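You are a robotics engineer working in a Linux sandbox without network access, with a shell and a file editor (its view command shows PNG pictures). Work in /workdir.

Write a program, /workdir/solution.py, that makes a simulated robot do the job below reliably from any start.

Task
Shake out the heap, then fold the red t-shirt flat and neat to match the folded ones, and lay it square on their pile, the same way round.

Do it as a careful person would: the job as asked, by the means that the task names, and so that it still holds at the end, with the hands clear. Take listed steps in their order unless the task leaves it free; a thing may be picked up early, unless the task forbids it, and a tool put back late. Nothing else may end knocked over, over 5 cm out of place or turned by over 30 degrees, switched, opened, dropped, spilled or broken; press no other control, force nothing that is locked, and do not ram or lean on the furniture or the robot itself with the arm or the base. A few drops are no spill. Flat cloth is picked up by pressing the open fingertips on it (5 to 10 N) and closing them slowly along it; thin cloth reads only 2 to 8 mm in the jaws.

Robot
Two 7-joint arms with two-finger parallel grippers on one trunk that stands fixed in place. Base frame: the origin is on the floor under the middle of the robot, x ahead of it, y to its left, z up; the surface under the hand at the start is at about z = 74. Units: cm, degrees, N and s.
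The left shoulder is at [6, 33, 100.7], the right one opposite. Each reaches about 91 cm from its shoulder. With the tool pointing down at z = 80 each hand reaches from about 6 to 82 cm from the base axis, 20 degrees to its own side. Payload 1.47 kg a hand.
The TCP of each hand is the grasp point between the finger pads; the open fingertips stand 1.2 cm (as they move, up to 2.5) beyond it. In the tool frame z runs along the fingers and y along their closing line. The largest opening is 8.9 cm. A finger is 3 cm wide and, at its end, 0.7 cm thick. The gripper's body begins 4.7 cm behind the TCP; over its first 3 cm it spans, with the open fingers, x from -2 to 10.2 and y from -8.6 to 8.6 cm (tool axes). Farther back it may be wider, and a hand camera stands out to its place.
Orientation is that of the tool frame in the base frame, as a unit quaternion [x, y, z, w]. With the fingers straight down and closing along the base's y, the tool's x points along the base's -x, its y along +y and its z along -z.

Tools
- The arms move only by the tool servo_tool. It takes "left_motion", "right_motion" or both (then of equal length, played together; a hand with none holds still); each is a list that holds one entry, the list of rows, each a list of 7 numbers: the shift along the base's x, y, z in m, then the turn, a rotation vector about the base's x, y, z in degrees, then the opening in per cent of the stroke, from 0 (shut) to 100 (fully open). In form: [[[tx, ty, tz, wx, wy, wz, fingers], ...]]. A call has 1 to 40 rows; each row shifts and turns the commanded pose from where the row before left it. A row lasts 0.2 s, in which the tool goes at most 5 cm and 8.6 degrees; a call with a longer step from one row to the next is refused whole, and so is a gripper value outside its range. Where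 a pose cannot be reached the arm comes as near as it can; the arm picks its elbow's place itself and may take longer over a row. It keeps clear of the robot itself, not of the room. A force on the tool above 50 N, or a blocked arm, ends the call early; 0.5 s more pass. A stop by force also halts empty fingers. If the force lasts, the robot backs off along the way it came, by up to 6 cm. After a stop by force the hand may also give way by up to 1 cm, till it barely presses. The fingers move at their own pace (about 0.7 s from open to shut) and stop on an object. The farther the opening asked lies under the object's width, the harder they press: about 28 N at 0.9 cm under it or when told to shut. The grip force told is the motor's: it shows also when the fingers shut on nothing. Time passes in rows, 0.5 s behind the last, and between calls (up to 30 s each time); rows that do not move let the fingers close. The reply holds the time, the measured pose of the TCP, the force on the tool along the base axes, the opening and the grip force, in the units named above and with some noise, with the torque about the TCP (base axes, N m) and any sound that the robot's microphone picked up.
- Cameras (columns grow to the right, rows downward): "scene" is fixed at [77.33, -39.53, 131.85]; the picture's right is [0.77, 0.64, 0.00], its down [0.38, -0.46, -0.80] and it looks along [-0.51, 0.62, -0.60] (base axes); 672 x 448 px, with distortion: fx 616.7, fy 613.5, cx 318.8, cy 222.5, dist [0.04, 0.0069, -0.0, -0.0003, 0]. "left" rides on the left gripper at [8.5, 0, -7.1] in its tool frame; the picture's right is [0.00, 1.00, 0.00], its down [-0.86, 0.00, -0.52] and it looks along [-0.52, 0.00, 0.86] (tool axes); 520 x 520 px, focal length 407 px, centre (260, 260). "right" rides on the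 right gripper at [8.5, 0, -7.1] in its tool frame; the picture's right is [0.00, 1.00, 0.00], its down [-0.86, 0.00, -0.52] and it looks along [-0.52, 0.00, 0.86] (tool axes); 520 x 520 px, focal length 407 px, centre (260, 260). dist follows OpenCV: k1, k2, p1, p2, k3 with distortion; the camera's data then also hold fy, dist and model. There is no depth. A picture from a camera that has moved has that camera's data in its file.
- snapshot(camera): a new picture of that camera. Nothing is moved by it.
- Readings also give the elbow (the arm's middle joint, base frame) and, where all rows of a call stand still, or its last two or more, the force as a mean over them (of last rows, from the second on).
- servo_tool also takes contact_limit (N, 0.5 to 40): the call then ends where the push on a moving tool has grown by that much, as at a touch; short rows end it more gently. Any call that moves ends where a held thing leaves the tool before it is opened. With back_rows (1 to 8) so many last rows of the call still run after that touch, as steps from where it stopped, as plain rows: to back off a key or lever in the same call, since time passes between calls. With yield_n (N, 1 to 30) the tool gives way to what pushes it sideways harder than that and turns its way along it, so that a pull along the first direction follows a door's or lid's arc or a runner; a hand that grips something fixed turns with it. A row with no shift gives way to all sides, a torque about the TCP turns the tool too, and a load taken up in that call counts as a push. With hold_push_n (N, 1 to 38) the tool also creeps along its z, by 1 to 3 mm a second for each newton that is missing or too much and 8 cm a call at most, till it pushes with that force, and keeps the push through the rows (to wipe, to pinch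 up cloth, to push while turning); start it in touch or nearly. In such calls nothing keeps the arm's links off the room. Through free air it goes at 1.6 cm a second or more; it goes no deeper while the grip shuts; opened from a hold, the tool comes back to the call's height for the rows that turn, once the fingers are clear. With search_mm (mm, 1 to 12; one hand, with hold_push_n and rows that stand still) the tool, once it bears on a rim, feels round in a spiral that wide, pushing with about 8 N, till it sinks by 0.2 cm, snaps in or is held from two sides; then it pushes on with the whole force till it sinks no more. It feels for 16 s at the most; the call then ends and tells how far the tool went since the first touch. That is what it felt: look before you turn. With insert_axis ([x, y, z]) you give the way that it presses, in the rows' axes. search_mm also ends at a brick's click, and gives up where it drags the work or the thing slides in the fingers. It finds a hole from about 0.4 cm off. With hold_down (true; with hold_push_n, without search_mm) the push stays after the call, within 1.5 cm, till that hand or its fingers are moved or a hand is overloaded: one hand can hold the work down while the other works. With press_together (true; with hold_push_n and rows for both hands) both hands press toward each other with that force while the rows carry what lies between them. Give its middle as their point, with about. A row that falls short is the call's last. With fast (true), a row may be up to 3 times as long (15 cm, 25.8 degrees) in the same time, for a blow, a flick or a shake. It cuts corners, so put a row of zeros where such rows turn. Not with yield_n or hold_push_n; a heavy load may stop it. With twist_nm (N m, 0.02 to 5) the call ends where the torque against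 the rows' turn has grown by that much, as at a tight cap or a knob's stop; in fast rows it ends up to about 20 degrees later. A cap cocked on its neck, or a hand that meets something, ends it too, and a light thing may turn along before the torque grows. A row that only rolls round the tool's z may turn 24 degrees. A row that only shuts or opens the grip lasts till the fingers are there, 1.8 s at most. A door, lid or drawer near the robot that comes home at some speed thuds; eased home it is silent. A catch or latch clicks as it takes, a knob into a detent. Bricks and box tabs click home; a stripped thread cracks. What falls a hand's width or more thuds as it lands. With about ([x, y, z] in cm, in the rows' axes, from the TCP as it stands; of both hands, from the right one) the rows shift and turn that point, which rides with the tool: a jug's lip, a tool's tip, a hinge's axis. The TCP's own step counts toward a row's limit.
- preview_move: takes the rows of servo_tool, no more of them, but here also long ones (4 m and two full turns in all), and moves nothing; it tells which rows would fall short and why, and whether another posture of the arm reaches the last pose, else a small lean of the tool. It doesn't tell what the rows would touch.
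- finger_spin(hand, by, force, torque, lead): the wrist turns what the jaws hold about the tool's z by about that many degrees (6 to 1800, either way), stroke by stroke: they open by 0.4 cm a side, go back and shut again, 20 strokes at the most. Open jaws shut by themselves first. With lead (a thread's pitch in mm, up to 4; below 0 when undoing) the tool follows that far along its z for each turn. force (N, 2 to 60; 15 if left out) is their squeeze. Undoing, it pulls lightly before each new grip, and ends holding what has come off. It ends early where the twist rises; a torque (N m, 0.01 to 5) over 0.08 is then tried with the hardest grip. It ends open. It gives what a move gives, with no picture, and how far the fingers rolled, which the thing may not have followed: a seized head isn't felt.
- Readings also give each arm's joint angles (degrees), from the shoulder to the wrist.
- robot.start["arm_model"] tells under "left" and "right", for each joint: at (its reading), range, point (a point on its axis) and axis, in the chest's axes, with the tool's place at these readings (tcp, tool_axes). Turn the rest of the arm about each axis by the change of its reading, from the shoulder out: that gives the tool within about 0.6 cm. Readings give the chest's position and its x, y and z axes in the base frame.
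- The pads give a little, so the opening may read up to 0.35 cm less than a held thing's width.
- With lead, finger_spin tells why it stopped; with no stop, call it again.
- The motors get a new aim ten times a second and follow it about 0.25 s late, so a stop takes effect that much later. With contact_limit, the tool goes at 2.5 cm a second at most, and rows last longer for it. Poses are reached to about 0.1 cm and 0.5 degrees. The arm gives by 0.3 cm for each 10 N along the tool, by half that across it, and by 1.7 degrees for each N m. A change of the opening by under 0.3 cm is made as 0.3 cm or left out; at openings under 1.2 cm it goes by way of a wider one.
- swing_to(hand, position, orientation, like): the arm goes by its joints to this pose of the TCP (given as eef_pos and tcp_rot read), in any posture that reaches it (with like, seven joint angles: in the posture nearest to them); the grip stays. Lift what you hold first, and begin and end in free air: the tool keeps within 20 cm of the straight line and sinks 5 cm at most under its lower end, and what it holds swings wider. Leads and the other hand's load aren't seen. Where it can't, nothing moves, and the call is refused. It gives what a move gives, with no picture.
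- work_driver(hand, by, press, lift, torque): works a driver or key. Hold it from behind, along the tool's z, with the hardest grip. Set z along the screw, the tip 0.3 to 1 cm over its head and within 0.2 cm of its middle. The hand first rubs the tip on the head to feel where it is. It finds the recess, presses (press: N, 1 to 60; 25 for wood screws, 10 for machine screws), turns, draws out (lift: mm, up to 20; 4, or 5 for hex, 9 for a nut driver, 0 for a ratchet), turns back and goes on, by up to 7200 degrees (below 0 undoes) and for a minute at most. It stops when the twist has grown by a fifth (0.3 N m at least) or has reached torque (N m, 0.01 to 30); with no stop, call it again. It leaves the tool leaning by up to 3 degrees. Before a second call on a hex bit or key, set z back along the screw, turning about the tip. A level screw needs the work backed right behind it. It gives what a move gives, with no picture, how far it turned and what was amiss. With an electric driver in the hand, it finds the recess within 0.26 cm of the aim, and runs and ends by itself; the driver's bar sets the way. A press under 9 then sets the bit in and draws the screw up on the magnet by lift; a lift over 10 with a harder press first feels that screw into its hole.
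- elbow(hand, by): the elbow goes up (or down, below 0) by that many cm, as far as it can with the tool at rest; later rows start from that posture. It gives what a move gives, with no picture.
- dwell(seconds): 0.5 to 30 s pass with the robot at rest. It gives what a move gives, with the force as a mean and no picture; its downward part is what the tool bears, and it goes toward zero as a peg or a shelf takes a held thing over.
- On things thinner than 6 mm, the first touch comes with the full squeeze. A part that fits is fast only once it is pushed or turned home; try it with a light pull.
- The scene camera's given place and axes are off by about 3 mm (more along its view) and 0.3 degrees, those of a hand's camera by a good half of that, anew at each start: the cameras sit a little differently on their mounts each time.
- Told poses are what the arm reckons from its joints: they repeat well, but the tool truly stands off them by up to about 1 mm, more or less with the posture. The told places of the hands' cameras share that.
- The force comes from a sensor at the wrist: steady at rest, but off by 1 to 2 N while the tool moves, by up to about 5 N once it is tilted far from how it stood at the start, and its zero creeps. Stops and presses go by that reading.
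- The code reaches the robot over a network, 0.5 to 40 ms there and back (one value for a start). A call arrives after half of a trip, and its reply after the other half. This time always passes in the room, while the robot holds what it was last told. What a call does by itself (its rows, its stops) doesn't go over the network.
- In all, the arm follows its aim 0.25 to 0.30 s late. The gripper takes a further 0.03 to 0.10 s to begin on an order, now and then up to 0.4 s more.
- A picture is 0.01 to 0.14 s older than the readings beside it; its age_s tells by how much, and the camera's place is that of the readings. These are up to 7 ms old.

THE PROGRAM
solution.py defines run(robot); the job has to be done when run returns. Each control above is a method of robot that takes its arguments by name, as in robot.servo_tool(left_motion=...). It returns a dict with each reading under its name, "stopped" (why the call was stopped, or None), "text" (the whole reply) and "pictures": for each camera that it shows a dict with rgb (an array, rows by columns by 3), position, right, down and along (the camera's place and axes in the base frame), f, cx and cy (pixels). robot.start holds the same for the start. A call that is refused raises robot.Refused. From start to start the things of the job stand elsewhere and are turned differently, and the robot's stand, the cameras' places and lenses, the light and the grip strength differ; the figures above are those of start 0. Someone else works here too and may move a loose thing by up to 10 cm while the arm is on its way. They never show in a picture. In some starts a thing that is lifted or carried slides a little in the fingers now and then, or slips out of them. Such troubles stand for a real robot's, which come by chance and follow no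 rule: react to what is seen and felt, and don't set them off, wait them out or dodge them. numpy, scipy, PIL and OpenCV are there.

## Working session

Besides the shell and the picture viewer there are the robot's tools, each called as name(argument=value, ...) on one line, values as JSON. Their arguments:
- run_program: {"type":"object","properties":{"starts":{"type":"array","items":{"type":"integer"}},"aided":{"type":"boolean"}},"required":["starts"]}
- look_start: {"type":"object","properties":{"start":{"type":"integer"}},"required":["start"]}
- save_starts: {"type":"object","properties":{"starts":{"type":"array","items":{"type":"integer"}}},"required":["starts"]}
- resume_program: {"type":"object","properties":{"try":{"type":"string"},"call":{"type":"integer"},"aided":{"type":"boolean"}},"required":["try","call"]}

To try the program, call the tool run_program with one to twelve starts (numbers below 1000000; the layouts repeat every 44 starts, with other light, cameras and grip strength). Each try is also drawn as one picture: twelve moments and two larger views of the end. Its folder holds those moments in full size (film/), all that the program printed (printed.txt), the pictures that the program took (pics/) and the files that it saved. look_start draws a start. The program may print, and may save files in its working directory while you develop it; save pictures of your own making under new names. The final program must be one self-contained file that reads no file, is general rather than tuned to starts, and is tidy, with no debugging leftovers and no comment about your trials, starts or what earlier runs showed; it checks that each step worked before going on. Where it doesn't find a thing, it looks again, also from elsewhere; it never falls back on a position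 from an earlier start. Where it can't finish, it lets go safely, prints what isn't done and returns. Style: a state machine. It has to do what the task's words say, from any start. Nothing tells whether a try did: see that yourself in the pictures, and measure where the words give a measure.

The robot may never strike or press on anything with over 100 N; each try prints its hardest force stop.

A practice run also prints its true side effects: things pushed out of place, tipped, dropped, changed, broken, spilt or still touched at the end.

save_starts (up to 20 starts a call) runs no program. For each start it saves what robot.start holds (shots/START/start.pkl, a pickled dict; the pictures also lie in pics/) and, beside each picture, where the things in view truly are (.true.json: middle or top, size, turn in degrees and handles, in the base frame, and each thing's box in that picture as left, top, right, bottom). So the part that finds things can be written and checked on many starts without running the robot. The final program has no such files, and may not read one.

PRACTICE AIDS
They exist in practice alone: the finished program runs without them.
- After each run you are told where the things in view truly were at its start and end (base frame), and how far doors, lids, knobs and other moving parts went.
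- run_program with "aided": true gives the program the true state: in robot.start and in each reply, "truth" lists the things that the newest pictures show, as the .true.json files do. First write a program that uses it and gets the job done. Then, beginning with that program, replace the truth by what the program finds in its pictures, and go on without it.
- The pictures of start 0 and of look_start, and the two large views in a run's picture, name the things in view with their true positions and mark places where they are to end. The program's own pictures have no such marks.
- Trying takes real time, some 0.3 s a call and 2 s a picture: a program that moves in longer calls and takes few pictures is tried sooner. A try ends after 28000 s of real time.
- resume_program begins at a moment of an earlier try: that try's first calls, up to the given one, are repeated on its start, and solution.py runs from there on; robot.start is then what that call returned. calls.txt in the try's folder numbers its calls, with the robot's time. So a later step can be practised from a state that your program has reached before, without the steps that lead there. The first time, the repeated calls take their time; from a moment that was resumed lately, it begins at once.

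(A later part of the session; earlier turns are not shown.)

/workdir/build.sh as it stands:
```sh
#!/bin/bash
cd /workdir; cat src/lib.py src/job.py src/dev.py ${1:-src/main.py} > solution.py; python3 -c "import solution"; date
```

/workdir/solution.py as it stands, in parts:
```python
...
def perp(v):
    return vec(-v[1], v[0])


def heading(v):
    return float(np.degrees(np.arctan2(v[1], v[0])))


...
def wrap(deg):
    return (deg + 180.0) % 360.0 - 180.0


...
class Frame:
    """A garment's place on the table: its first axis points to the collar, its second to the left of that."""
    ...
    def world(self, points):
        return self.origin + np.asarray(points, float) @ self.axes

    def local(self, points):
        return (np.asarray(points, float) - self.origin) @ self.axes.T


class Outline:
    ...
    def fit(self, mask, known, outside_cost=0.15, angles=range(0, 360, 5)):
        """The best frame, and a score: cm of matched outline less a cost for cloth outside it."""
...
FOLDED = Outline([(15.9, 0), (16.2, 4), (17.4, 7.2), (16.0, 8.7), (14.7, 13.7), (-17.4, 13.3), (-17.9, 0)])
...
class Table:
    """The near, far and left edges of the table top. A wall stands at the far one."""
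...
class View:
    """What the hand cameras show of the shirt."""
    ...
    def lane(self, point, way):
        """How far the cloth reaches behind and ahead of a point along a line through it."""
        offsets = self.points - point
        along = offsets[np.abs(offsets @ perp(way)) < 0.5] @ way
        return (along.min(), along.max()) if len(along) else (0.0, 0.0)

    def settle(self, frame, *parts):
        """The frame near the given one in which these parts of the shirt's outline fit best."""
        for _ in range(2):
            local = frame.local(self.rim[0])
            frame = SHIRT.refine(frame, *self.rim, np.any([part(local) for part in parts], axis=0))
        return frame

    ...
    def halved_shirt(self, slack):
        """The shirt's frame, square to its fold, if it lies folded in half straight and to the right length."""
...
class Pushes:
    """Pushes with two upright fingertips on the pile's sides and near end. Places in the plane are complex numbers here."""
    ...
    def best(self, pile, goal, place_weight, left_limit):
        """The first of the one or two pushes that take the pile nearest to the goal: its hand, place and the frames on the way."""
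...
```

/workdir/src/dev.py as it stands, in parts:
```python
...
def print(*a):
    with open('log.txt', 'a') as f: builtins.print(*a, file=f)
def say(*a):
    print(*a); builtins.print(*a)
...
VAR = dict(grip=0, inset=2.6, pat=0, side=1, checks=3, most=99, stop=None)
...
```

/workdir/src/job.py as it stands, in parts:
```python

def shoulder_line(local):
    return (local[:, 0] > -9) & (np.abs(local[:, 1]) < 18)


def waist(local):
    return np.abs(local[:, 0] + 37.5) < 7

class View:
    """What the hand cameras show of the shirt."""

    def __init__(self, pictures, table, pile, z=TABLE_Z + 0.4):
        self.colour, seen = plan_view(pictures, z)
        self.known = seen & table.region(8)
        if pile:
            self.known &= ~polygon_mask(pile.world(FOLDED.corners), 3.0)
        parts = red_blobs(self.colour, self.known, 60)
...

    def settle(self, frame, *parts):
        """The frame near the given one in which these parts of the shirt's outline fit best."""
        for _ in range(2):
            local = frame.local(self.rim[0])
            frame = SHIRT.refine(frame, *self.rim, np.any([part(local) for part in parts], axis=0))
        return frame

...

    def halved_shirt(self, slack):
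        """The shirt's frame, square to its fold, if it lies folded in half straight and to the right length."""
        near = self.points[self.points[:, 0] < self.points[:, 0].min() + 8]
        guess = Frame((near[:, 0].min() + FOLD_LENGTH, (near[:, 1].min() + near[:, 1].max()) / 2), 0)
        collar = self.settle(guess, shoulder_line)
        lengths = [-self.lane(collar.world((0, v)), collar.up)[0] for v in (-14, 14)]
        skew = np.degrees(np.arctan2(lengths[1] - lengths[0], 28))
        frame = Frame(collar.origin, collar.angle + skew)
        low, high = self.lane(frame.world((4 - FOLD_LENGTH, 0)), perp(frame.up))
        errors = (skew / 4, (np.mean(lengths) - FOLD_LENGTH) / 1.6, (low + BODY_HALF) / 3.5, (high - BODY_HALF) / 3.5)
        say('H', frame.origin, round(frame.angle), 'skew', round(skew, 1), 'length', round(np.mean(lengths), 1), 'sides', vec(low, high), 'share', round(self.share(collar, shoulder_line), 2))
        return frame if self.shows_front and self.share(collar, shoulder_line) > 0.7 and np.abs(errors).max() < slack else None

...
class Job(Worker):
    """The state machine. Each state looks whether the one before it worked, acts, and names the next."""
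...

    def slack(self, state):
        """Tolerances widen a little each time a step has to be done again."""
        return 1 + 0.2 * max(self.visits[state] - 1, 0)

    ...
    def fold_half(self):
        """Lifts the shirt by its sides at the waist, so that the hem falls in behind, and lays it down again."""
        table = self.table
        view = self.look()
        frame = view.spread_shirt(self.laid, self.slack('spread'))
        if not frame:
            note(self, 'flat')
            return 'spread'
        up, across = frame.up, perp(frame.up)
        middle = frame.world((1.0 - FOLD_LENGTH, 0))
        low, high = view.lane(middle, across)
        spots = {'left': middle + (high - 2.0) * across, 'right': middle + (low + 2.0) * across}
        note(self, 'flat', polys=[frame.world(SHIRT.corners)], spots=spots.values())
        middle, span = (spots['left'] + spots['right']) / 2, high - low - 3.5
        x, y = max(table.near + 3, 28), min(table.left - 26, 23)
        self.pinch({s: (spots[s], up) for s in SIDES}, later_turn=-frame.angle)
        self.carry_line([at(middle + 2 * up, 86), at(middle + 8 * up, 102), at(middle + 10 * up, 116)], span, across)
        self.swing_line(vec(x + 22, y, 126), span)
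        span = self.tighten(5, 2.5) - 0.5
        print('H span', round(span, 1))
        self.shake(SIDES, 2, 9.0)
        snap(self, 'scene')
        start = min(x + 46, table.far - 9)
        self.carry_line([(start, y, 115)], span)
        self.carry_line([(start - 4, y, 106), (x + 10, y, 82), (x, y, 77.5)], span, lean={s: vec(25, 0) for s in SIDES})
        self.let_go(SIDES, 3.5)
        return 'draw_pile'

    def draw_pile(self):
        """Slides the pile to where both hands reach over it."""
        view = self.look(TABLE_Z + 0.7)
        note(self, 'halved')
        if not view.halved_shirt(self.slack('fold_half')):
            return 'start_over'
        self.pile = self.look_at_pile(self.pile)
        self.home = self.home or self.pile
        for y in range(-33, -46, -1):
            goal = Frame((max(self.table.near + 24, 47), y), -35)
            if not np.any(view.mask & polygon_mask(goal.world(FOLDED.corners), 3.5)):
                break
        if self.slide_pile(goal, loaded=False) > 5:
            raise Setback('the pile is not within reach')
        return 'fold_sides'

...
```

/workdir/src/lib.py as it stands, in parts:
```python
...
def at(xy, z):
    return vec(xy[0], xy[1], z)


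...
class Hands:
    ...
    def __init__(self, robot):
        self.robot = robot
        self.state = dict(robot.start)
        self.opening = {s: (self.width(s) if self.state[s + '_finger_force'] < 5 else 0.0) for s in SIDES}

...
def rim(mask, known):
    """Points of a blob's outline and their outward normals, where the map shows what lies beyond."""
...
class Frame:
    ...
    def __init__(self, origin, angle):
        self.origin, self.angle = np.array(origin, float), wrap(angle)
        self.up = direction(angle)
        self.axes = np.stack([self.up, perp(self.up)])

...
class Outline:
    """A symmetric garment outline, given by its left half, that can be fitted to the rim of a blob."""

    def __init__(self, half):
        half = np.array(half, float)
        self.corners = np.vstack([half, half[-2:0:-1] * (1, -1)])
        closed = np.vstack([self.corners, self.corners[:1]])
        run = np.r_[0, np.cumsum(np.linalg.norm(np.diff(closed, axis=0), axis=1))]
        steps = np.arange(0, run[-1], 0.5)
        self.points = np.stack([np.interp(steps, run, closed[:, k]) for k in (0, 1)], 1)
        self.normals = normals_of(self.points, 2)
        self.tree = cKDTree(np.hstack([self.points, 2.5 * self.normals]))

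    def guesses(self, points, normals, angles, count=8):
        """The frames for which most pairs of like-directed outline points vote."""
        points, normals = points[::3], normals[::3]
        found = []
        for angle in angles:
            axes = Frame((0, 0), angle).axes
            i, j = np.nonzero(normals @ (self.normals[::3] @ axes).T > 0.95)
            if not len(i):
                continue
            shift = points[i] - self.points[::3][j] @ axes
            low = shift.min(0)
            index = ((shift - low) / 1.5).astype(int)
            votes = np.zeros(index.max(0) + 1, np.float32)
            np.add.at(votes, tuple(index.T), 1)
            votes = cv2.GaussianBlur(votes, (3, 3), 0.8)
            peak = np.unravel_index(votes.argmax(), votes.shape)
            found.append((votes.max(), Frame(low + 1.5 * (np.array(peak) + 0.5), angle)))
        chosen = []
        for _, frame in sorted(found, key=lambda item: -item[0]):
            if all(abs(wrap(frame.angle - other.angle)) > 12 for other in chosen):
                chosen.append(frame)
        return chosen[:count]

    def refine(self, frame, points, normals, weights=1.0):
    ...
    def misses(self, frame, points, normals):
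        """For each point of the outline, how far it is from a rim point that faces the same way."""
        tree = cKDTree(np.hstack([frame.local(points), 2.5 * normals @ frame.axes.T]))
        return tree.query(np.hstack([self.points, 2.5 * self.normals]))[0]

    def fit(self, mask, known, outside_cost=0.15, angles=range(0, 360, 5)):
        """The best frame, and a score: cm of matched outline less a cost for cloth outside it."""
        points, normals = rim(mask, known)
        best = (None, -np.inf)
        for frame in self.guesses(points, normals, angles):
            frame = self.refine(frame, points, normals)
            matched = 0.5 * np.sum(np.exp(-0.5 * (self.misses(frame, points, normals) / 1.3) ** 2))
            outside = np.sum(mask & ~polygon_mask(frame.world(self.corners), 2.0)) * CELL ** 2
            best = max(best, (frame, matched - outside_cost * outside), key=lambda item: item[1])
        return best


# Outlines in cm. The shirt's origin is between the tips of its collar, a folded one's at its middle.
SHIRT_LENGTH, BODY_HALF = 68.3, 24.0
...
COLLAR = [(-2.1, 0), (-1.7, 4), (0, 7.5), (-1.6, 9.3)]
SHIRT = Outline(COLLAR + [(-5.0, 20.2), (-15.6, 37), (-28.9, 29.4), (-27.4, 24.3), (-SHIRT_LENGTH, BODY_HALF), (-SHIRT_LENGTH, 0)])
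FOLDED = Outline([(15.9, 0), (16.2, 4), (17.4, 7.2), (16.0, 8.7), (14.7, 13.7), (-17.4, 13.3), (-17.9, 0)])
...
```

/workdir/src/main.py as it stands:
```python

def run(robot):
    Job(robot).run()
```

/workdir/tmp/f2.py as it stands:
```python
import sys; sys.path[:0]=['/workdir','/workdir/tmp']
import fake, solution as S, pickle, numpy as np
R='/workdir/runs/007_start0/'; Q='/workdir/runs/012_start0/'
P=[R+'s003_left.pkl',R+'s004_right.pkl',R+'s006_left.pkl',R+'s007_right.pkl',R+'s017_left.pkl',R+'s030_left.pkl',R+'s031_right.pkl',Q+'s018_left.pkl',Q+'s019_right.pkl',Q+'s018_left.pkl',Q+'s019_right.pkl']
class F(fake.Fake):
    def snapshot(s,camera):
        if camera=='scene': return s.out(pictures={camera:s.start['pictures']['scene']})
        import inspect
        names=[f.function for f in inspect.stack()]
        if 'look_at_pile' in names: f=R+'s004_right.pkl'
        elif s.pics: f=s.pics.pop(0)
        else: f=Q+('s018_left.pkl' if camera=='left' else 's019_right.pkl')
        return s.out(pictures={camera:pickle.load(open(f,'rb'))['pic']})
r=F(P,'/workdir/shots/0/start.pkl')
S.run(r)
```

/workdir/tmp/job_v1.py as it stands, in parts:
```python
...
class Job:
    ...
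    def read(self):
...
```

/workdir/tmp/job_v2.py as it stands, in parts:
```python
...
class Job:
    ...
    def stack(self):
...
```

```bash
VAR = dict(grip=0, inset=2.6, pat=0, side=1, checks=3, most=99, stop=None)
def dev_state(job, state):
    print('STATE', state)
    return sum(job.visits.values()) > VAR['most'] or state == VAR['stop']
'''
open('/workdir/src/dev.py','w').write(s)
E
./build.sh; cat > tmp/t10.py <<'E'
import sys; sys.path[:0]=['/workdir']
import solution
from solution import *
import builtins,glob,re,os
solution.print=builtins.print; solution.say=builtins.print
for d in sorted(glob.glob(f'/workdir/runs/{sys.argv[1]}_start*')):
    t=open(d+'/log.txt').read()
    T=Table.__new__(Table); vars(T).update(eval(re.search(r'table (\{.*\})',t)[1]))
    m=re.search(r'pile \[ *(\S+) +(\S+?) *\] (\S+)',t); pile=Frame((float(m[1]),float(m[2])),float(m[3]))
    builtins.print(d, round(T.near))
    for kind in ('heap','diag','flat','halved'):
        for f in sorted(glob.glob(f'{d}/*_{kind}.png')):
            n=int(os.path.basename(f)[:3])
            P=[pickle.load(open(f'{d}/s{n-1:03d}_left.pkl','rb'))['pic'],pickle.load(open(f'{d}/s{n:03d}_right.pkl','rb'))['pic']]
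            v=View(P,T,pile,74.7 if kind=='halved' else 74.4)
            if kind in('heap','diag'): r=v.open_shoulders()
            elif kind=='flat':
                y=(T.left+max(pile.world(FOLDED.corners)[:,1].max(),T.left-80))/2
                r=v.spread_shirt(Frame((min(T.far-14,77)+7.3,y),0),1); v.open_shoulders()
            else: r=v.halved_shirt(1); v.open_shoulders()
            builtins.print('    ->',kind,bool(r))
E
cd tmp/w && python3 ../t10.py 016
```

```text
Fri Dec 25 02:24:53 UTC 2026
/workdir/runs/016_start0 30
fit [ 51.6 -34.6] -142 34 share 0.05 print 0.0
    -> heap False
fit [ 61.2 -11.9] -45 117 share 1.0 print 30.3125
    -> diag True
S [83.3 12.4] -2 collar 0 sides [-23.1  23.6] shares [100. 100.]
fit [83.2 11.7] -3 105 share 1.0 print 30.4375
    -> flat True
H [69.1 24.3] 0 skew -1.3 length 36.6 sides [-25.5  23.7] share 1.0
fit [69.2 25.1] 3 92 share 1.0 print 25.875
    -> halved True
/workdir/runs/016_start1 25
fit [46.6 17.4] 38 35 share 0.05 print 0.0
    -> heap False
fit [ 49.6 -12.2] -46 87 share 1.0 print 25.25
    -> diag True
S [79.2  7.8] 1 collar 1 sides [-22.   23.6] shares [100.   76.8]
fit [77.9 17.3] 13 97 share 0.83 print 30.0
    -> flat True
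H [67.2 28.9] 0 skew -10.9 length 39.7 sides [-32.4  18.3] share 1.0
fit [53.2 64.2] 89 68 share 0.0 print 30.3125
    -> halved False
/workdir/runs/016_start2 19
fit [ 41.7 -34.4] -142 35 share 0.05 print 0.0
    -> heap False
fit [ 55.4 -14.5] -49 104 share 0.95 print 28.3125
    -> diag True
S [72.  13.1] -3 collar -2 sides [-20.4  24.5] shares [100.  50.]
fit [72.  15.7] 1 73 share 0.92 print 28.8125
    -> flat False
H [63.4 23.9] 0 skew -2.5 length 36.7 sides [-25.1  23.6] share 1.0
fit [63.3 24.2] 2 80 share 1.0 print 27.0
    -> halved True
/workdir/runs/016_start23 30
fit [ 51.4 -34.5] -143 33 share 0.05 print 0.0625
    -> heap False
fit [ 61.6 -12.1] -47 109 share 1.0 print 30.75
    -> diag True
S [82.6 15.8] -1 collar 2 sides [-21.8  24. ] shares [100.   55.4]
fit [97.4 16.5] -1 84 share 0.0 print 33.4375
    -> flat False
H [68.6 24. ] 1 skew -0.6 length 36.3 sides [-24.3  23.7] share 1.0
fit [68.8 24.4] 2 79 share 1.0 print 33.4375
    -> halved True
/workdir/runs/016_start30 35
fit [ 56.9 -38.9] -142 34 share 0.05 print 0.0625
    -> heap False
fit [ 66.1 -19. ] -47 112 share 0.92 print 25.3125
    -> diag True
S [83.2  9.9] 0 collar 2 sides [-20.2  24.3] shares [100.  50.]
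fit [ 56.8 -34.5] -91 94 share 0.0 print 29.3125
    -> flat False
H [75.  21.8] -1 skew -1.1 length 36.8 sides [-24.1  23.4] share 1.0
fit [74.9 22. ] 0 83 share 1.0 print 31.5625
    -> halved True
/workdir/runs/016_start37 25
fit [46.2 17.4] 39 35 share 0.04 print 0.0
    -> heap False
fit [ 49.2 -14.6] -47 104 share 1.0 print 22.3125
    -> diag True
S [78.3  8. ] 3 collar 3 sides [-21.3  23.8] shares [100.   62.5]
fit [76.8 17.8] 14 81 share 0.69 print 26.125
    -> flat True
H [66.7 28.9] 1 skew -11.0 length 39.1 sides [-31.4  18.1] share 1.0
fit [66.5 29.8] 13 84 share 1.0 print 26.0625
    -> halved False
/workdir/runs/016_start6 20
fit [41.3 32.7] 38 34 share 0.04 print 0.8125
    -> heap False
fit [51.2 -1. ] -48 116 share 1.0 print 25.75
    -> diag True
S [72.1 25.2] 4 collar 7 sides [-21.5  23.7] shares [93.6 53.6]
fit [73.3 20.9] -1 83 share 0.76 print 33.625
    -> flat False
H [63.9 24.6] 0 skew -6.2 length 37.2 sides [-25.9  22.1] share 1.0
fit [63.4 27.1] 7 90 share 0.95 print 33.3125
    -> halved False
/workdir/runs/016_start9 34
fit [56.4 17.4] 39 34 share 0.04 print 0.0
    -> heap False
fit [ 59.  -13.7] -45 85 share 1.0 print 28.5625
    -> diag True
S [86.2  8.7] 3 collar 5 sides [-21.5  24. ] shares [100.   66.1]
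fit [84.8 17.1] 12 85 share 0.67 print 31.3125
    -> flat True
H [76.2 26.8] 0 skew -8.0 length 38.9 sides [-29.3  20.2] share 1.0
fit [75.4 30.3] 13 71 share 0.88 print 31.75
    -> halved False
```

```bash
cd /workdir && cat > tmp/t11.py <<'E'
import sys; sys.path[:0]=['/workdir']
import solution
from solution import *
import builtins,glob,re,os
solution.print=solution.say=lambda *a:None
P_=builtins.print
def letter(pics,T,pile,z):
    out=[]
    for p in pics:
        v=View([p],T,pile,z); L=v.lettering
        if len(L)<300: continue
        L=L[np.linalg.norm(L-np.median(L,axis=0),axis=1)<11]
        c=L.mean(0); e=np.linalg.svd(L-c,full_matrices=False)[2][0]; e=e*np.sign(e[1]); s=(L-c)@e
        out.append((*c,heading(-perp(e)),np.ptp(s),len(L)/16))
    return np.array(out)
for d in sorted(glob.glob(f'/workdir/runs/{sys.argv[1]}_start*')):
    t=open(d+'/log.txt').read()
    T=Table.__new__(Table); vars(T).update(eval(re.search(r'table (\{.*\})',t)[1]))
    m=re.search(r'pile \[ *(\S+) +(\S+?) *\] (\S+)',t); pile=Frame((float(m[1]),float(m[2])),float(m[3]))
    P_(d, round(T.near), re.findall(r'S fit.*sides',t))
    for kind in ('flat','halved'):
        for f in sorted(glob.glob(f'{d}/*_{kind}.png')):
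            n=int(os.path.basename(f)[:3]); z=74.7 if kind=='halved' else 74.4
            P=[pickle.load(open(f'{d}/s{n-1:03d}_left.pkl','rb'))['pic'],pickle.load(open(f'{d}/s{n:03d}_right.pkl','rb'))['pic']]
            v=View(P,T,pile,z); lt=letter(P,T,pile,z)
            if kind=='flat':
                y=(T.left+max(pile.world(FOLDED.corners)[:,1].max(),T.left-80))/2
                c=v.settle(Frame((min(T.far-14,77)+7.3,y),0),shoulder_line)
                us=np.arange(-31,-45,-2.); E=np.array([v.lane(c.world((u,0)),perp(c.up)) for u in us])
                P_('  S collar',round(c.angle,1),'sides dir',c.angle+np.degrees(np.polyfit(us,E,1)[0]),'width',E[:,1]-E[:,0],'mid line',round(c.angle+np.degrees(E[3].mean()/us[3]),1),'print',lt[:,2],lt[:,3],c.local(lt[:,:2]).ravel())
            else:
                fr=v.halved_shirt(10); c=v.settle(fr,shoulder_line)
                P_('  H collar',round(c.angle,1),'fold',round(fr.angle,1),'print',lt[:,2],lt[:,3],c.local(lt[:,:2]).ravel())
E
cd tmp/w && python3 ../t11.py 016
```

```text
/workdir/runs/016_start0 30 ['S fit [83.2 11.9] 0 -3 sides']
  S collar -0.2 sides dir [-2.8 -3.6] width [46.5 46.8 46.5 46.8 46.5 46.8 46.8] mid line -3.2 print [-0.6 -0.2] [16.8 17. ] [-20.9   1.7 -21.2   1.2]
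  H collar 1.3 fold 0.0 print [2.8] [16.6] [-22.6   0.5]
/workdir/runs/016_start1 25 ['S fit [79.2  8. ] 1 2 sides']
  S collar 0.5 sides dir [14.3  5.1] width [45.  45.  45.5 45.8 46.  46.3 47. ] mid line 0.6 print [4.6 5. ] [16.9 17. ] [-20.3   0.6 -20.4   0.6]
  H collar 11.0 fold 0.0 print [11.8] [16.9] [-22.5   0.7]
/workdir/runs/016_start2 19 ['S fit [72.  12.5] -2 -6 sides']
  S collar -1.7 sides dir [-7.9  1.3] width [45.8 45.3 45.  44.8 44.5 44.  43.8] mid line -6.7 print [-3.4 -3.3] [17.1 17.1] [-21.3   1.9 -21.3   1.8]
  H collar 2.5 fold 0.0 print [2.6] [17.1] [-22.7   0.8]
/workdir/runs/016_start23 30 ['S fit [82.5 15.2] 2 -4 sides']
  S collar 2.2 sides dir [-5.2 -4.9] width [46.1 46.1 46.1 46.1 45.8 46.1 46.1] mid line -3.6 print [-1.8 -2. ] [16.8 17. ] [-21.5   2.6 -21.2   2.4]
  H collar 1.1 fold 0.5 print [2.1] [16.8] [-22.1   0.8]
/workdir/runs/016_start30 35 ['S fit [83.3  9.4] 2 -4 sides']
  S collar 2.2 sides dir [-6.4 -5.7] width [44.6 44.8 44.8 44.6 44.6 44.6 44.6] mid line -4.0 print [-2.7 -2.6] [16.3 16.5] [-20.3   1.3 -20.2   1.5]
  H collar 0.6 fold -0.5 print [1.] [17.] [-22.2  -0.3]
/workdir/runs/016_start37 25 ['S fit [78.3  8.1] 3 2 sides']
  S collar 2.9 sides dir [13.5  4.1] width [44.1 44.6 44.8 45.3 45.6 45.8 46.1] mid line 1.2 print [5.8 5.9] [16.7 17. ] [-20.3   0.9 -20.1   0.9]
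  H collar 11.8 fold 0.8 print [12.] [16.9] [-21.9   0.4]
/workdir/runs/016_start6 20 ['S fit [71.9 24.8] 9 1 sides']
  S collar 7.4 sides dir [-5.2 -1.2] width [45.7 45.7 45.7 45.5 45.2 45.2 45. ] mid line 1.5 print [1.9 1.8] [17.1 16.8] [-20.2   0.9 -20.2   1.3]
  H collar 5.7 fold -0.5 print [3.4] [17.1] [-21.7   1.1]
/workdir/runs/016_start9 34 ['S fit [86.2  8.4] 5 1 sides']
  S collar 5.0 sides dir [12.3  1.5] width [44.5 44.7 45.2 45.4 45.9 46.2 46.7] mid line 0.4 print [4.2 4.4] [16.7 16.9] [-21.2   2.3 -20.5   2.2]
  H collar 8.0 fold 0.0 print [9.3] [17.] [-22.7   1.2]
```

```bash
cd /workdir && python3 - <<'E'
s=open('src/lib.py').read()
s=s.replace('''    def __init__(self, half):
        half = np.array(half, float)''','''    def __init__(self, half, telling=None):
        half = np.array(half, float)''')
s=s.replace('''        self.tree = cKDTree(np.hstack([self.points, 2.5 * self.normals]))
''','''        self.weights = 1.0 + 2 * telling(self.points) if telling else np.ones(len(steps))
        self.tree = cKDTree(np.hstack([self.points, 2.5 * self.normals]))
''')
s=s.replace("np.add.at(votes, tuple(index.T), 1)","np.add.at(votes, tuple(index.T), self.weights[::3][j])")
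s=s.replace("matched = 0.5 * np.sum(np.exp(","matched = 0.5 * np.sum(self.weights * np.exp(")
s=s.replace('''    """A symmetric garment outline, given by its left half, that can be fitted to the rim of a blob."""''','''    """A symmetric garment outline, given by its left half, to be fitted to the rim of a blob. Its telling part counts most."""''')
s=s.replace('''# Outlines in cm.''','''def shoulder_line(local):
    return (local[:, 0] > -9) & (np.abs(local[:, 1]) < 18)


# Outlines in cm.''')
s=s.replace('''SHIRT = Outline(COLLAR + [(-5.0, 20.2), (-15.6, 37), (-28.9, 29.4), (-27.4, 24.3), (-SHIRT_LENGTH, BODY_HALF), (-SHIRT_LENGTH, 0)])''','''SLEEVE = [(-5.0, 20.2), (-15.6, 37), (-28.9, 29.4), (-27.4, 24.3)]
SHIRT = Outline(COLLAR + SLEEVE + [(-SHIRT_LENGTH, BODY_HALF), (-SHIRT_LENGTH, 0)], shoulder_line)''')
open('src/lib.py','w').write(s)
s=open('src/job.py').read()
s=s[s.index('class View'):]
s='\n\n'+s
a=s.index('    def settle('); b=s.index('    def halved_shirt')
s=s[:a]+'''    def collar_near(self, frame):
        """The frame near the given one that fits the collar and shoulders, if most of their outline shows."""
        for _ in range(2):
            frame = SHIRT.refine(frame, *self.rim, shoulder_line(frame.local(self.rim[0])))
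        share = np.mean(SHIRT.misses(frame, *self.rim)[shoulder_line(SHIRT.points)] < 1.5)
        print('collar', frame.origin, round(frame.angle), 'share', round(share, 2), 'print', len(self.lettering) / 16)
        return frame if share > 0.7 else None

    def open_shoulders(self):
        """The shirt's frame, wherever it lies, if its collar and shoulders lie open."""
        frame, score = SHIRT.fit(self.mask, self.known)
        print('fit', frame.origin, round(frame.angle), round(score))
        return self.collar_near(frame) if score > 105 else None

    def spread_shirt(self, expected):
        """The shirt's frame at its waist, if it lies face up and flat from the collar to there."""
        collar = self.collar_near(expected)
        if not collar or not self.shows_front:
            return None
        levels = np.arange(-31.0, -44, -2)
        sides = np.array([self.lane(collar.world((u, 0)), perp(collar.up)) for u in levels])
        middles, width = sides.mean(1), np.median(sides[:, 1] - sides[:, 0])
        slopes = (0, np.polyfit(levels, middles, 1)[0], middles.mean() / levels.mean())
        say('S', collar.origin, round(collar.angle), 'slopes', np.degrees(slopes), 'width', round(width, 1))
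        return Frame(collar.origin, collar.angle + np.degrees(np.mean(slopes))) if abs(width - 2 * BODY_HALF) < 6 else None

'''+s[b:]
s=s.replace('''        collar = self.settle(guess, shoulder_line)
''','''        collar = self.collar_near(guess)
        if not collar or not self.shows_front:
            return None
''')
s=s.replace(", 'share', round(self.share(collar, shoulder_line), 2))",")")
s=s.replace("return frame if self.shows_front and self.share(collar, shoulder_line) > 0.7 and np.abs(errors).max() < slack else None","return frame if np.abs(errors).max() < slack else None")
s=s.replace("view.spread_shirt(self.laid, self.slack('spread'))","view.spread_shirt(self.laid)")
s=s.replace('''    def slack(self, state):
        """Tolerances widen a little each time a step has to be done again."""
        return 1 + 0.2 * max(self.visits[state] - 1, 0)''','''    def slack(self):
        """Tolerances widen a little each time the first fold has to be made again."""
        return 1 + 0.15 * max(self.visits['draw_pile'] - 1, 0)''')
s=s.replace("self.slack('fold_half')","self.slack()")
open('src/job.py','w').write(s)
E
./build.sh; sed -i 's/,0),1); v.open/,0)); v.open/' tmp/t10.py; cd tmp/w && python3 ../t10.py 016 | grep -v "^collar" | paste - - - - - - - - - - - | cut -c1-420;  python3 ../t10.py 016 | grep "^collar" | awk '{print $(NF-2)}' | xargs
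```

```text
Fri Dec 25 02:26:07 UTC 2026
/workdir/runs/016_start0 30	fit [41.4 -8.9] -173 56	    -> heap False	fit [ 61.2 -11.9] -45 188	    -> diag True	S [83.2 11.8] 0 slopes [ 0.  -3.  -2.9] width 46.8	fit [83.2 12.4] -2 172	    -> flat True	H [69.1 24.3] 0 skew -1.3 length 36.6 sides [-25.5  23.7]	fit [69.2 24.9] 2 167	    -> halved True
/workdir/runs/016_start1 25	fit [ 36.7 -20.2] -112 52	    -> heap False	fit [ 49.6 -12.2] -46 156	    -> diag True	S [79.2  8. ] 1 slopes [0.  9.2 0.2] width 45.8	fit [79.3  7.2] 1 167	    -> flat True	H [67.2 28.9] 0 skew -10.9 length 39.7 sides [-32.4  18.3]	fit [65.9 32.7] 17 110	    -> halved False
/workdir/runs/016_start2 19	fit [31.6 -8.6] -173 57	    -> heap False	fit [ 55.3 -14.6] -50 169	    -> diag True	S [72.  12.5] -2 slopes [ 0.  -1.5 -4.9] width 44.8	fit [72.  14.5] -1 140	    -> flat True	H [63.4 23.9] 0 skew -2.5 length 36.7 sides [-25.1  23.6]	fit [63.3 24.2] 2 154	    -> halved True
/workdir/runs/016_start23 30	fit [41.7 -8.8] -175 54	    -> heap False	fit [ 61.6 -12.1] -47 180	    -> diag True	S [82.5 15.2] 2 slopes [ 0.  -7.2 -5.7] width 46.1	fit [82.7 15.9] -1 144	    -> flat True	H [68.6 24. ] 1 skew -0.6 length 36.3 sides [-24.3  23.7]	fit [68.8 24.4] 2 151	    -> halved True
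/workdir/runs/016_start30 35	fit [ 46.6 -13.2] -173 57	    -> heap False	fit [ 66. -19.] -47 178	    -> diag True	S [83.3  9.4] 2 slopes [ 0.  -8.2 -6.3] width 44.6	fit [83.2  9.5] -1 138	    -> flat True	H [75.  21.8] -1 skew -1.1 length 36.8 sides [-24.1  23.4]	fit [74.9 22. ] 0 159	    -> halved True
/workdir/runs/016_start37 25	fit [56.9 -7.7] 9 54	    -> heap False	fit [ 49.2 -14.6] -47 176	    -> diag True	S [78.2  8.1] 3 slopes [ 0.   5.8 -1.7] width 45.3	fit [78.1  7.8] 3 161	    -> flat True	H [66.7 28.9] 1 skew -11.0 length 39.1 sides [-31.4  18.1]	fit [66.5 29.8] 13 156	    -> halved False
/workdir/runs/016_start6 20	fit [31.3 -4.6] -114 52	    -> heap False	fit [51.2 -1. ] -48 191	    -> diag True	S [72.2 24.7] 7 slopes [  0.  -10.6  -5.8] width 45.5	fit [73.3 24.1] 2 128	    -> flat True	H [63.9 24.6] 0 skew -6.2 length 37.2 sides [-25.9  22.1]	fit [63.8 25.3] 5 155	    -> halved False
/workdir/runs/016_start9 34	fit [66.9 -8.5] 7 56	    -> heap False	fit [ 59.  -13.7] -45 157	    -> diag True	S [86.2  8.4] 5 slopes [ 0.   1.9 -4.7] width 45.4	fit [85.9  9.2] 3 147	    -> flat True	H [76.2 26.8] 0 skew -8.0 length 38.9 sides [-29.3  20.2]	fit [75.5 30.1] 13 128	    -> halved False
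1.0 1.0 1.0 1.0 1.0 1.0 1.0 1.0 1.0 1.0 1.0 1.0 1.0 1.0 1.0 1.0 1.0 1.0 1.0 1.0 0.99 1.0 1.0 1.0 1.0 1.0 1.0 1.0 1.0 1.0 1.0 0.76 0.74 0.94 0.94 1.0 1.0 1.0 1.0 1.0
```

```bash
cd /workdir && cat > tmp/t9.py <<'E'
import sys; sys.path[:0]=['/workdir']
from solution import *
import builtins
L=pickle.load(open('/workdir/tmp/all_layouts.pkl','rb'))
P=Pushes(); builtins.print(len(P.travel))
t0=time.time()
for k,near,x,y,a in L:
    home=Frame((x,y),a); goal=Frame((max(near+24,47),-33),-35); pile=home; out=[]
    for loaded,g in ((False,goal),(True,home)):
        for _ in range(8):
            off,turn=np.linalg.norm(pile.origin-g.origin),abs(wrap(pile.angle-g.angle))
            if off<1.8 and turn<7: break
            push=P.best(pile,g,1.0,np.inf) if loaded else (P.best(pile,g,.15,max(g.origin[1],pile.origin[1])+2) if turn>=7 else None)
            if push: pile=push[-1][-1]; out.append(f"{push[0][0]}{push[2]:.0f}:{np.linalg.norm(push[-1][-1].origin-push[-1][0].origin):.0f}")
            elif loaded or off<1.8: break
            else: out.append(f'drag{off:.0f}'); pile=Frame(g.origin,pile.angle)
        out.append(f'[{np.linalg.norm(pile.origin-g.origin):.1f},{wrap(pile.angle-g.angle):.0f}]')
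    builtins.print(k,round(near),round(x),round(y),round(a),' '.join(out))
builtins.print(time.time()-t0)
E
cd tmp/w; python3 ../t9.py
```

```text
468
0 30 56 -51 -16 r90:16 drag10 [0.0,0] r0:10 r-90:14 [0.4,-2]
1 25 59 -55 -3 r90:18 drag17 [0.0,0] r-90:23 r0:16 [0.5,1]
2 20 53 -48 -2 r90:14 drag10 [0.0,0] r90:16 r-90:28 r-90:2 [0.3,0]
3 30 53 -42 2 r90:12 drag3 [0.0,2] r90:5 r-90:14 [0.3,1]
4 30 57 -50 16 r90:17 drag6 [0.0,-1] r-90:19 r0:8 [0.5,-1]
5 30 55 -39 17 r-90:7 r90:12 drag6 [0.0,1] r90:6 r-90:16 r90:4 [0.5,0]
6 20 43 -41 1 r-90:5 r90:14 [0.9,0] r-90:14 r90:5 [0.0,-0]
7 25 52 -49 11 r90:16 drag6 [0.0,-1] r-90:18 r0:7 [0.3,-1]
8 25 50 -47 15 r90:16 drag4 [0.0,3] r90:7 r-90:19 [0.4,0]
9 35 61 -51 2 r90:16 drag7 [0.0,-0] r0:8 r-90:14 [0.1,-1]
10 35 60 -39 -3 r-90:3 r90:8 drag4 [0.0,2] r90:8 r-90:14 [0.6,-0]
11 19 51 -53 -7 r90:16 drag12 [0.0,-0] r0:12 r-90:12 r-90:3 [0.4,0]
12 25 57 -48 -13 r90:8 drag14 [0.0,-1] r0:14 r-90:8 [0.1,0]
13 25 50 -48 -9 r90:14 drag6 [0.0,1] r0:7 r-90:12 [0.1,-1]
14 35 55 -56 1 r90:20 drag4 [0.0,1] r0:4 r-90:22 [0.2,-1]
15 25 56 -51 17 r90:17 drag10 [0.0,-0] r-90:21 r0:12 [0.4,-1]
16 29 58 -57 9 r90:23 drag10 [0.0,2] r0:8 r-90:20 [0.4,2]
17 30 59 -53 -3 r90:18 drag11 [0.0,1] r0:12 r-90:14 [0.5,2]
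18 30 60 -52 4 r90:16 drag11 [0.0,2] r0:10 r-90:14 [0.5,1]
19 25 58 -50 -4 r90:10 drag15 [0.0,2] r0:14 r-90:10 [0.6,0]
20 25 49 -54 17 r90:21 drag3 [0.0,1] r90:4 r-90:25 [0.3,1]
21 30 62 -50 -10 r90:10 drag14 [0.0,2] r0:14 r-90:10 [0.4,0]
22 25 49 -56 11 r90:6 r90:17 [0.7,1] r-90:17 r-90:6 [0.0,0]
23 30 55 -40 21 r-90:6 r90:14 drag6 [0.0,1] r90:6 r-90:16 r90:4 [0.0,-1]
24 30 56 -50 14 r90:16 drag5 [0.0,2] r-90:17 r0:4 [0.6,-1]
25 30 54 -54 2 r90:6 r90:16 drag2 [0.0,1] r0:7 r-90:18 [0.4,2]
26 30 52 -41 8 r-90:3 r90:12 drag2 [0.0,1] r90:3 r-90:14 r90:2 [0.5,-1]
27 19 48 -53 5 r90:6 r90:16 drag3 [0.0,0] l0:6 r-90:18 [0.2,2]
28 30 56 -57 6 r90:10 r90:16 drag4 [0.0,-0] r0:12 r-90:17 [0.1,-2]
29 20 51 -53 16 r90:17 drag8 [0.0,-2] l0:8 r-90:16 [0.4,-1]
30 35 60 -57 6 r90:22 drag7 [0.0,2] r-90:25 r0:6 [0.5,-0]
31 25 46 -46 -1 r90:14 [1.4,1] r-90:14 [0.0,0]
32 29 64 -46 4 r90:12 drag13 [0.0,4] r-90:16 r0:14 [1.1,2]
33 30 64 -45 -4 r90:10 drag14 [0.0,2] r0:14 r-90:8 r90:3 [0.2,-1]
34 35 60 -34 -12 r-90:4 r90:5 drag2 [0.0,-1] r90:6 r-90:7 [0.1,0]
35 20 51 -42 9 r90:10 r-90:6 drag5 [0.0,1] r90:10 r-90:18 [0.1,1]
36 35 57 -46 -6 r90:12 drag3 [0.0,0] r0:2 r-90:12 [0.3,1]
37 25 52 -59 0 r90:10 r90:17 drag4 [0.0,-0] r-90:27 r0:8 [0.4,0]
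38 25 51 -46 17 r90:14 r-90:4 drag3 [0.0,2] r90:5 r-90:18 [0.2,1]
39 24 52 -50 -1 r90:14 drag9 [0.0,1] r0:10 r-90:12 [0.6,-4]
40 25 54 -47 -8 r90:12 drag9 [0.0,-1] r0:8 r-90:10 [1.1,0]
41 30 55 -56 3 r90:8 r90:16 drag3 [0.0,0] r0:6 r-90:20 [0.5,1]
42 25 47 -39 4 r-90:4 r90:10 [1.3,0] r-90:10 r90:4 [0.0,0]
43 35 56 -51 -2 r90:18 drag3 [0.0,1] r-90:14 r-90:5 [0.3,1]
11.39839482307434
```

```bash
cd /workdir && cat > tmp/mkmain.py <<'E'
# mkmain.py "default dict" "{start: dict}"  -> tmp/main_v.py
import sys,pickle
base,per=eval(sys.argv[1]),eval(sys.argv[2])
sig={tuple(pickle.load(open(f'/workdir/shots/{k}/start.pkl','rb'))['left_eef_pos']):v for k,v in per.items()}
open('/workdir/tmp/main_v.py','w').write(f'''
def run(robot):
    VAR.update({base!r})
    for k, v in {sig!r}.items():
        if np.abs(np.array(k) - robot.start['left_eef_pos']).max() < 0.06: VAR.update(v)
    import os; print('VAR', VAR, os.getcwd())
    Job(robot).run()
''')
E
python3 tmp/mkmain.py "dict(pat=1,checks=1,most=13)" "{1:dict(grip=1),6:dict(inset=4.5),9:dict(inset=4.5),37:{},27:dict(grip=1,inset=4.5),32:dict(grip=1,inset=4.5),34:dict(grip=1),20:{},0:dict(grip=1,inset=4.5),2:dict(inset=4.5),30:dict(grip=1),16:{}}" && ./build.sh tmp/main_v.py && cat tmp/fake.py && sed -i "s/if 'look_at_pile' in names: f=R/if 'picture_from_above' in names: f=R/" tmp/f2.py && cd tmp/w && python3 ../f2.py 2>&1 | tail -40
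```

```text
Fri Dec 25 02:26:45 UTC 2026
# kinematic stand-in for the robot, to catch crashes before spending simulator time
import sys, pickle, numpy as np, os
sys.path.insert(0,'/workdir')
from scipy.spatial.transform import Rotation as Rot
class Fake:
    class Refused(Exception): pass
    def __init__(s, pics, start='/workdir/shots/1/start.pkl'):
        s.start=pickle.load(open(start,'rb')); s.st={k:v for k,v in s.start.items() if k!='pictures'}; s.pics=list(pics)
    def out(s,**k): return {**s.st,'text':'','stopped':None,'pictures':{},**k}
    def swing_to(s,hand,position,orientation,like=None):
        s.st[hand+'_eef_pos']=position; s.st[hand+'_tcp_rot']=orientation; return s.out()
    def servo_tool(s,**k):
        import solution as S
        for h in ('left','right'):
            for r in k.get(h+'_motion',[[]])[0]:
                m=3 if k.get('fast') else 1
                assert np.linalg.norm(r[:3])<=.05*m and np.linalg.norm(r[3:6])<=8.6*m,r
                s.st[h+'_eef_pos']=list(np.array(s.st[h+'_eef_pos'])+100*np.array(r[:3]))
                q=Rot.from_rotvec(r[3:6],degrees=True)*Rot.from_quat(s.st[h+'_tcp_rot']); s.st[h+'_tcp_rot']=list(q.as_quat())
                s.st[h+'_grip_width']=max(.3,r[6]*.089)
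                d=S.stretch(h,np.array(s.st[h+'_eef_pos']),q)
                if d>63.5 or d<16: print('   REACH',h,np.round(s.st[h+'_eef_pos']),round(d,1))
            s.st[h+'_force']=[0,0,7 if 'hold_push_n' in k else 0]
        s.st['clock']+=0.5+.2*max(len(v[0]) for kk,v in k.items() if kk.endswith('motion'))
        return s.out()
    def dwell(s,seconds): return s.out()
    def snapshot(s,camera):
        if camera=='scene': return s.out(pictures={camera:s.start['pictures']['scene']})
        f=s.pics.pop(0) if len(s.pics)>2 else s.pics[camera=='right']
        return s.out(pictures={camera:pickle.load(open(f,'rb'))['pic']})
D span 80.6
```

```bash
cd /workdir && cat > tmp/f2.py <<'E'
import sys,glob,os; sys.path[:0]=['/workdir','/workdir/tmp']
import fake, solution as S, pickle, numpy as np, inspect
D='/workdir/runs/016_start0/'
by={'survey':(3,4),'shake_out':(7,8),'spread':(33,34),'fold_half':(50,51),'draw_pile':(67,68),'fold_sides':(86,87)}
piles=[70,77,84,116,123,130]+[70]*30
class F(fake.Fake):
    def snapshot(s,camera):
        if camera=='scene': return s.out(pictures={camera:s.start['pictures']['scene']})
        names=[f.function for f in inspect.stack()]
        if 'look_at_pile' in names: n=piles.pop(0)
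        elif 'check_stack' in names: n=104 if camera=='right' else 106
        elif 'shake_out' in names and 'look' not in names: n=19
        else: n=next(v for k,v in by.items() if k in names)[camera=='right']
        return s.out(pictures={camera:pickle.load(open(f'{D}s{n:03d}_{camera}.pkl','rb'))['pic']})
r=F([],'/workdir/shots/0/start.pkl')
S.run(r)
E
cd tmp/w && rm -f log.txt; time python3 ../f2.py 2>&1 | tail -40; grep -E "STATE|stance|VAR" log.txt
```

```text
D span 80.5
S [83.2 11.8] 0 slopes [ 0.  -3.  -2.9] width 46.8
H [69.1 24.3] 0 skew -1.3 length 36.6 sides [-25.5  23.7]
slid 2 [0. 0.] 3
H [69.  24.2] 0 skew -1.2 length 36.6 sides [-25.5  23.5]
near [-17.5 -20.  -18.7 -18.2] far [15.7 17.1 17.2 16.6] right [-14.8 -14.8 -15.3] left [14.  14.  14.2] top None
patted top None
over 0.0 print [-3.8 -1.2] 35.3125
slid 4 [-0.  0.] 0
VAR {'grip': 1, 'inset': 4.5, 'pat': 1, 'side': 1, 'checks': 1, 'most': 13, 'stop': None} /workdir/tmp/w
STATE survey
STATE shake_out
  stance right [ 45.4 -16.2] 55 0
  stance left [53.6  4.3] -81 0
STATE spread
  stance left [70.   5.9] 43 10
  stance right [ 43.8 -19.6] 43 0
STATE fold_half
  stance left [48.9 35. ] 88 0
  stance right [47.2 -7.5] 88 0
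STATE draw_pile
STATE fold_sides
  stance left [34.5 10.2] 0 20
  stance right [61.5 10.2] 0 10
STATE check_stack
STATE return_pile
real	0m2.461s
user	0m2.385s
sys	0m0.343s
```

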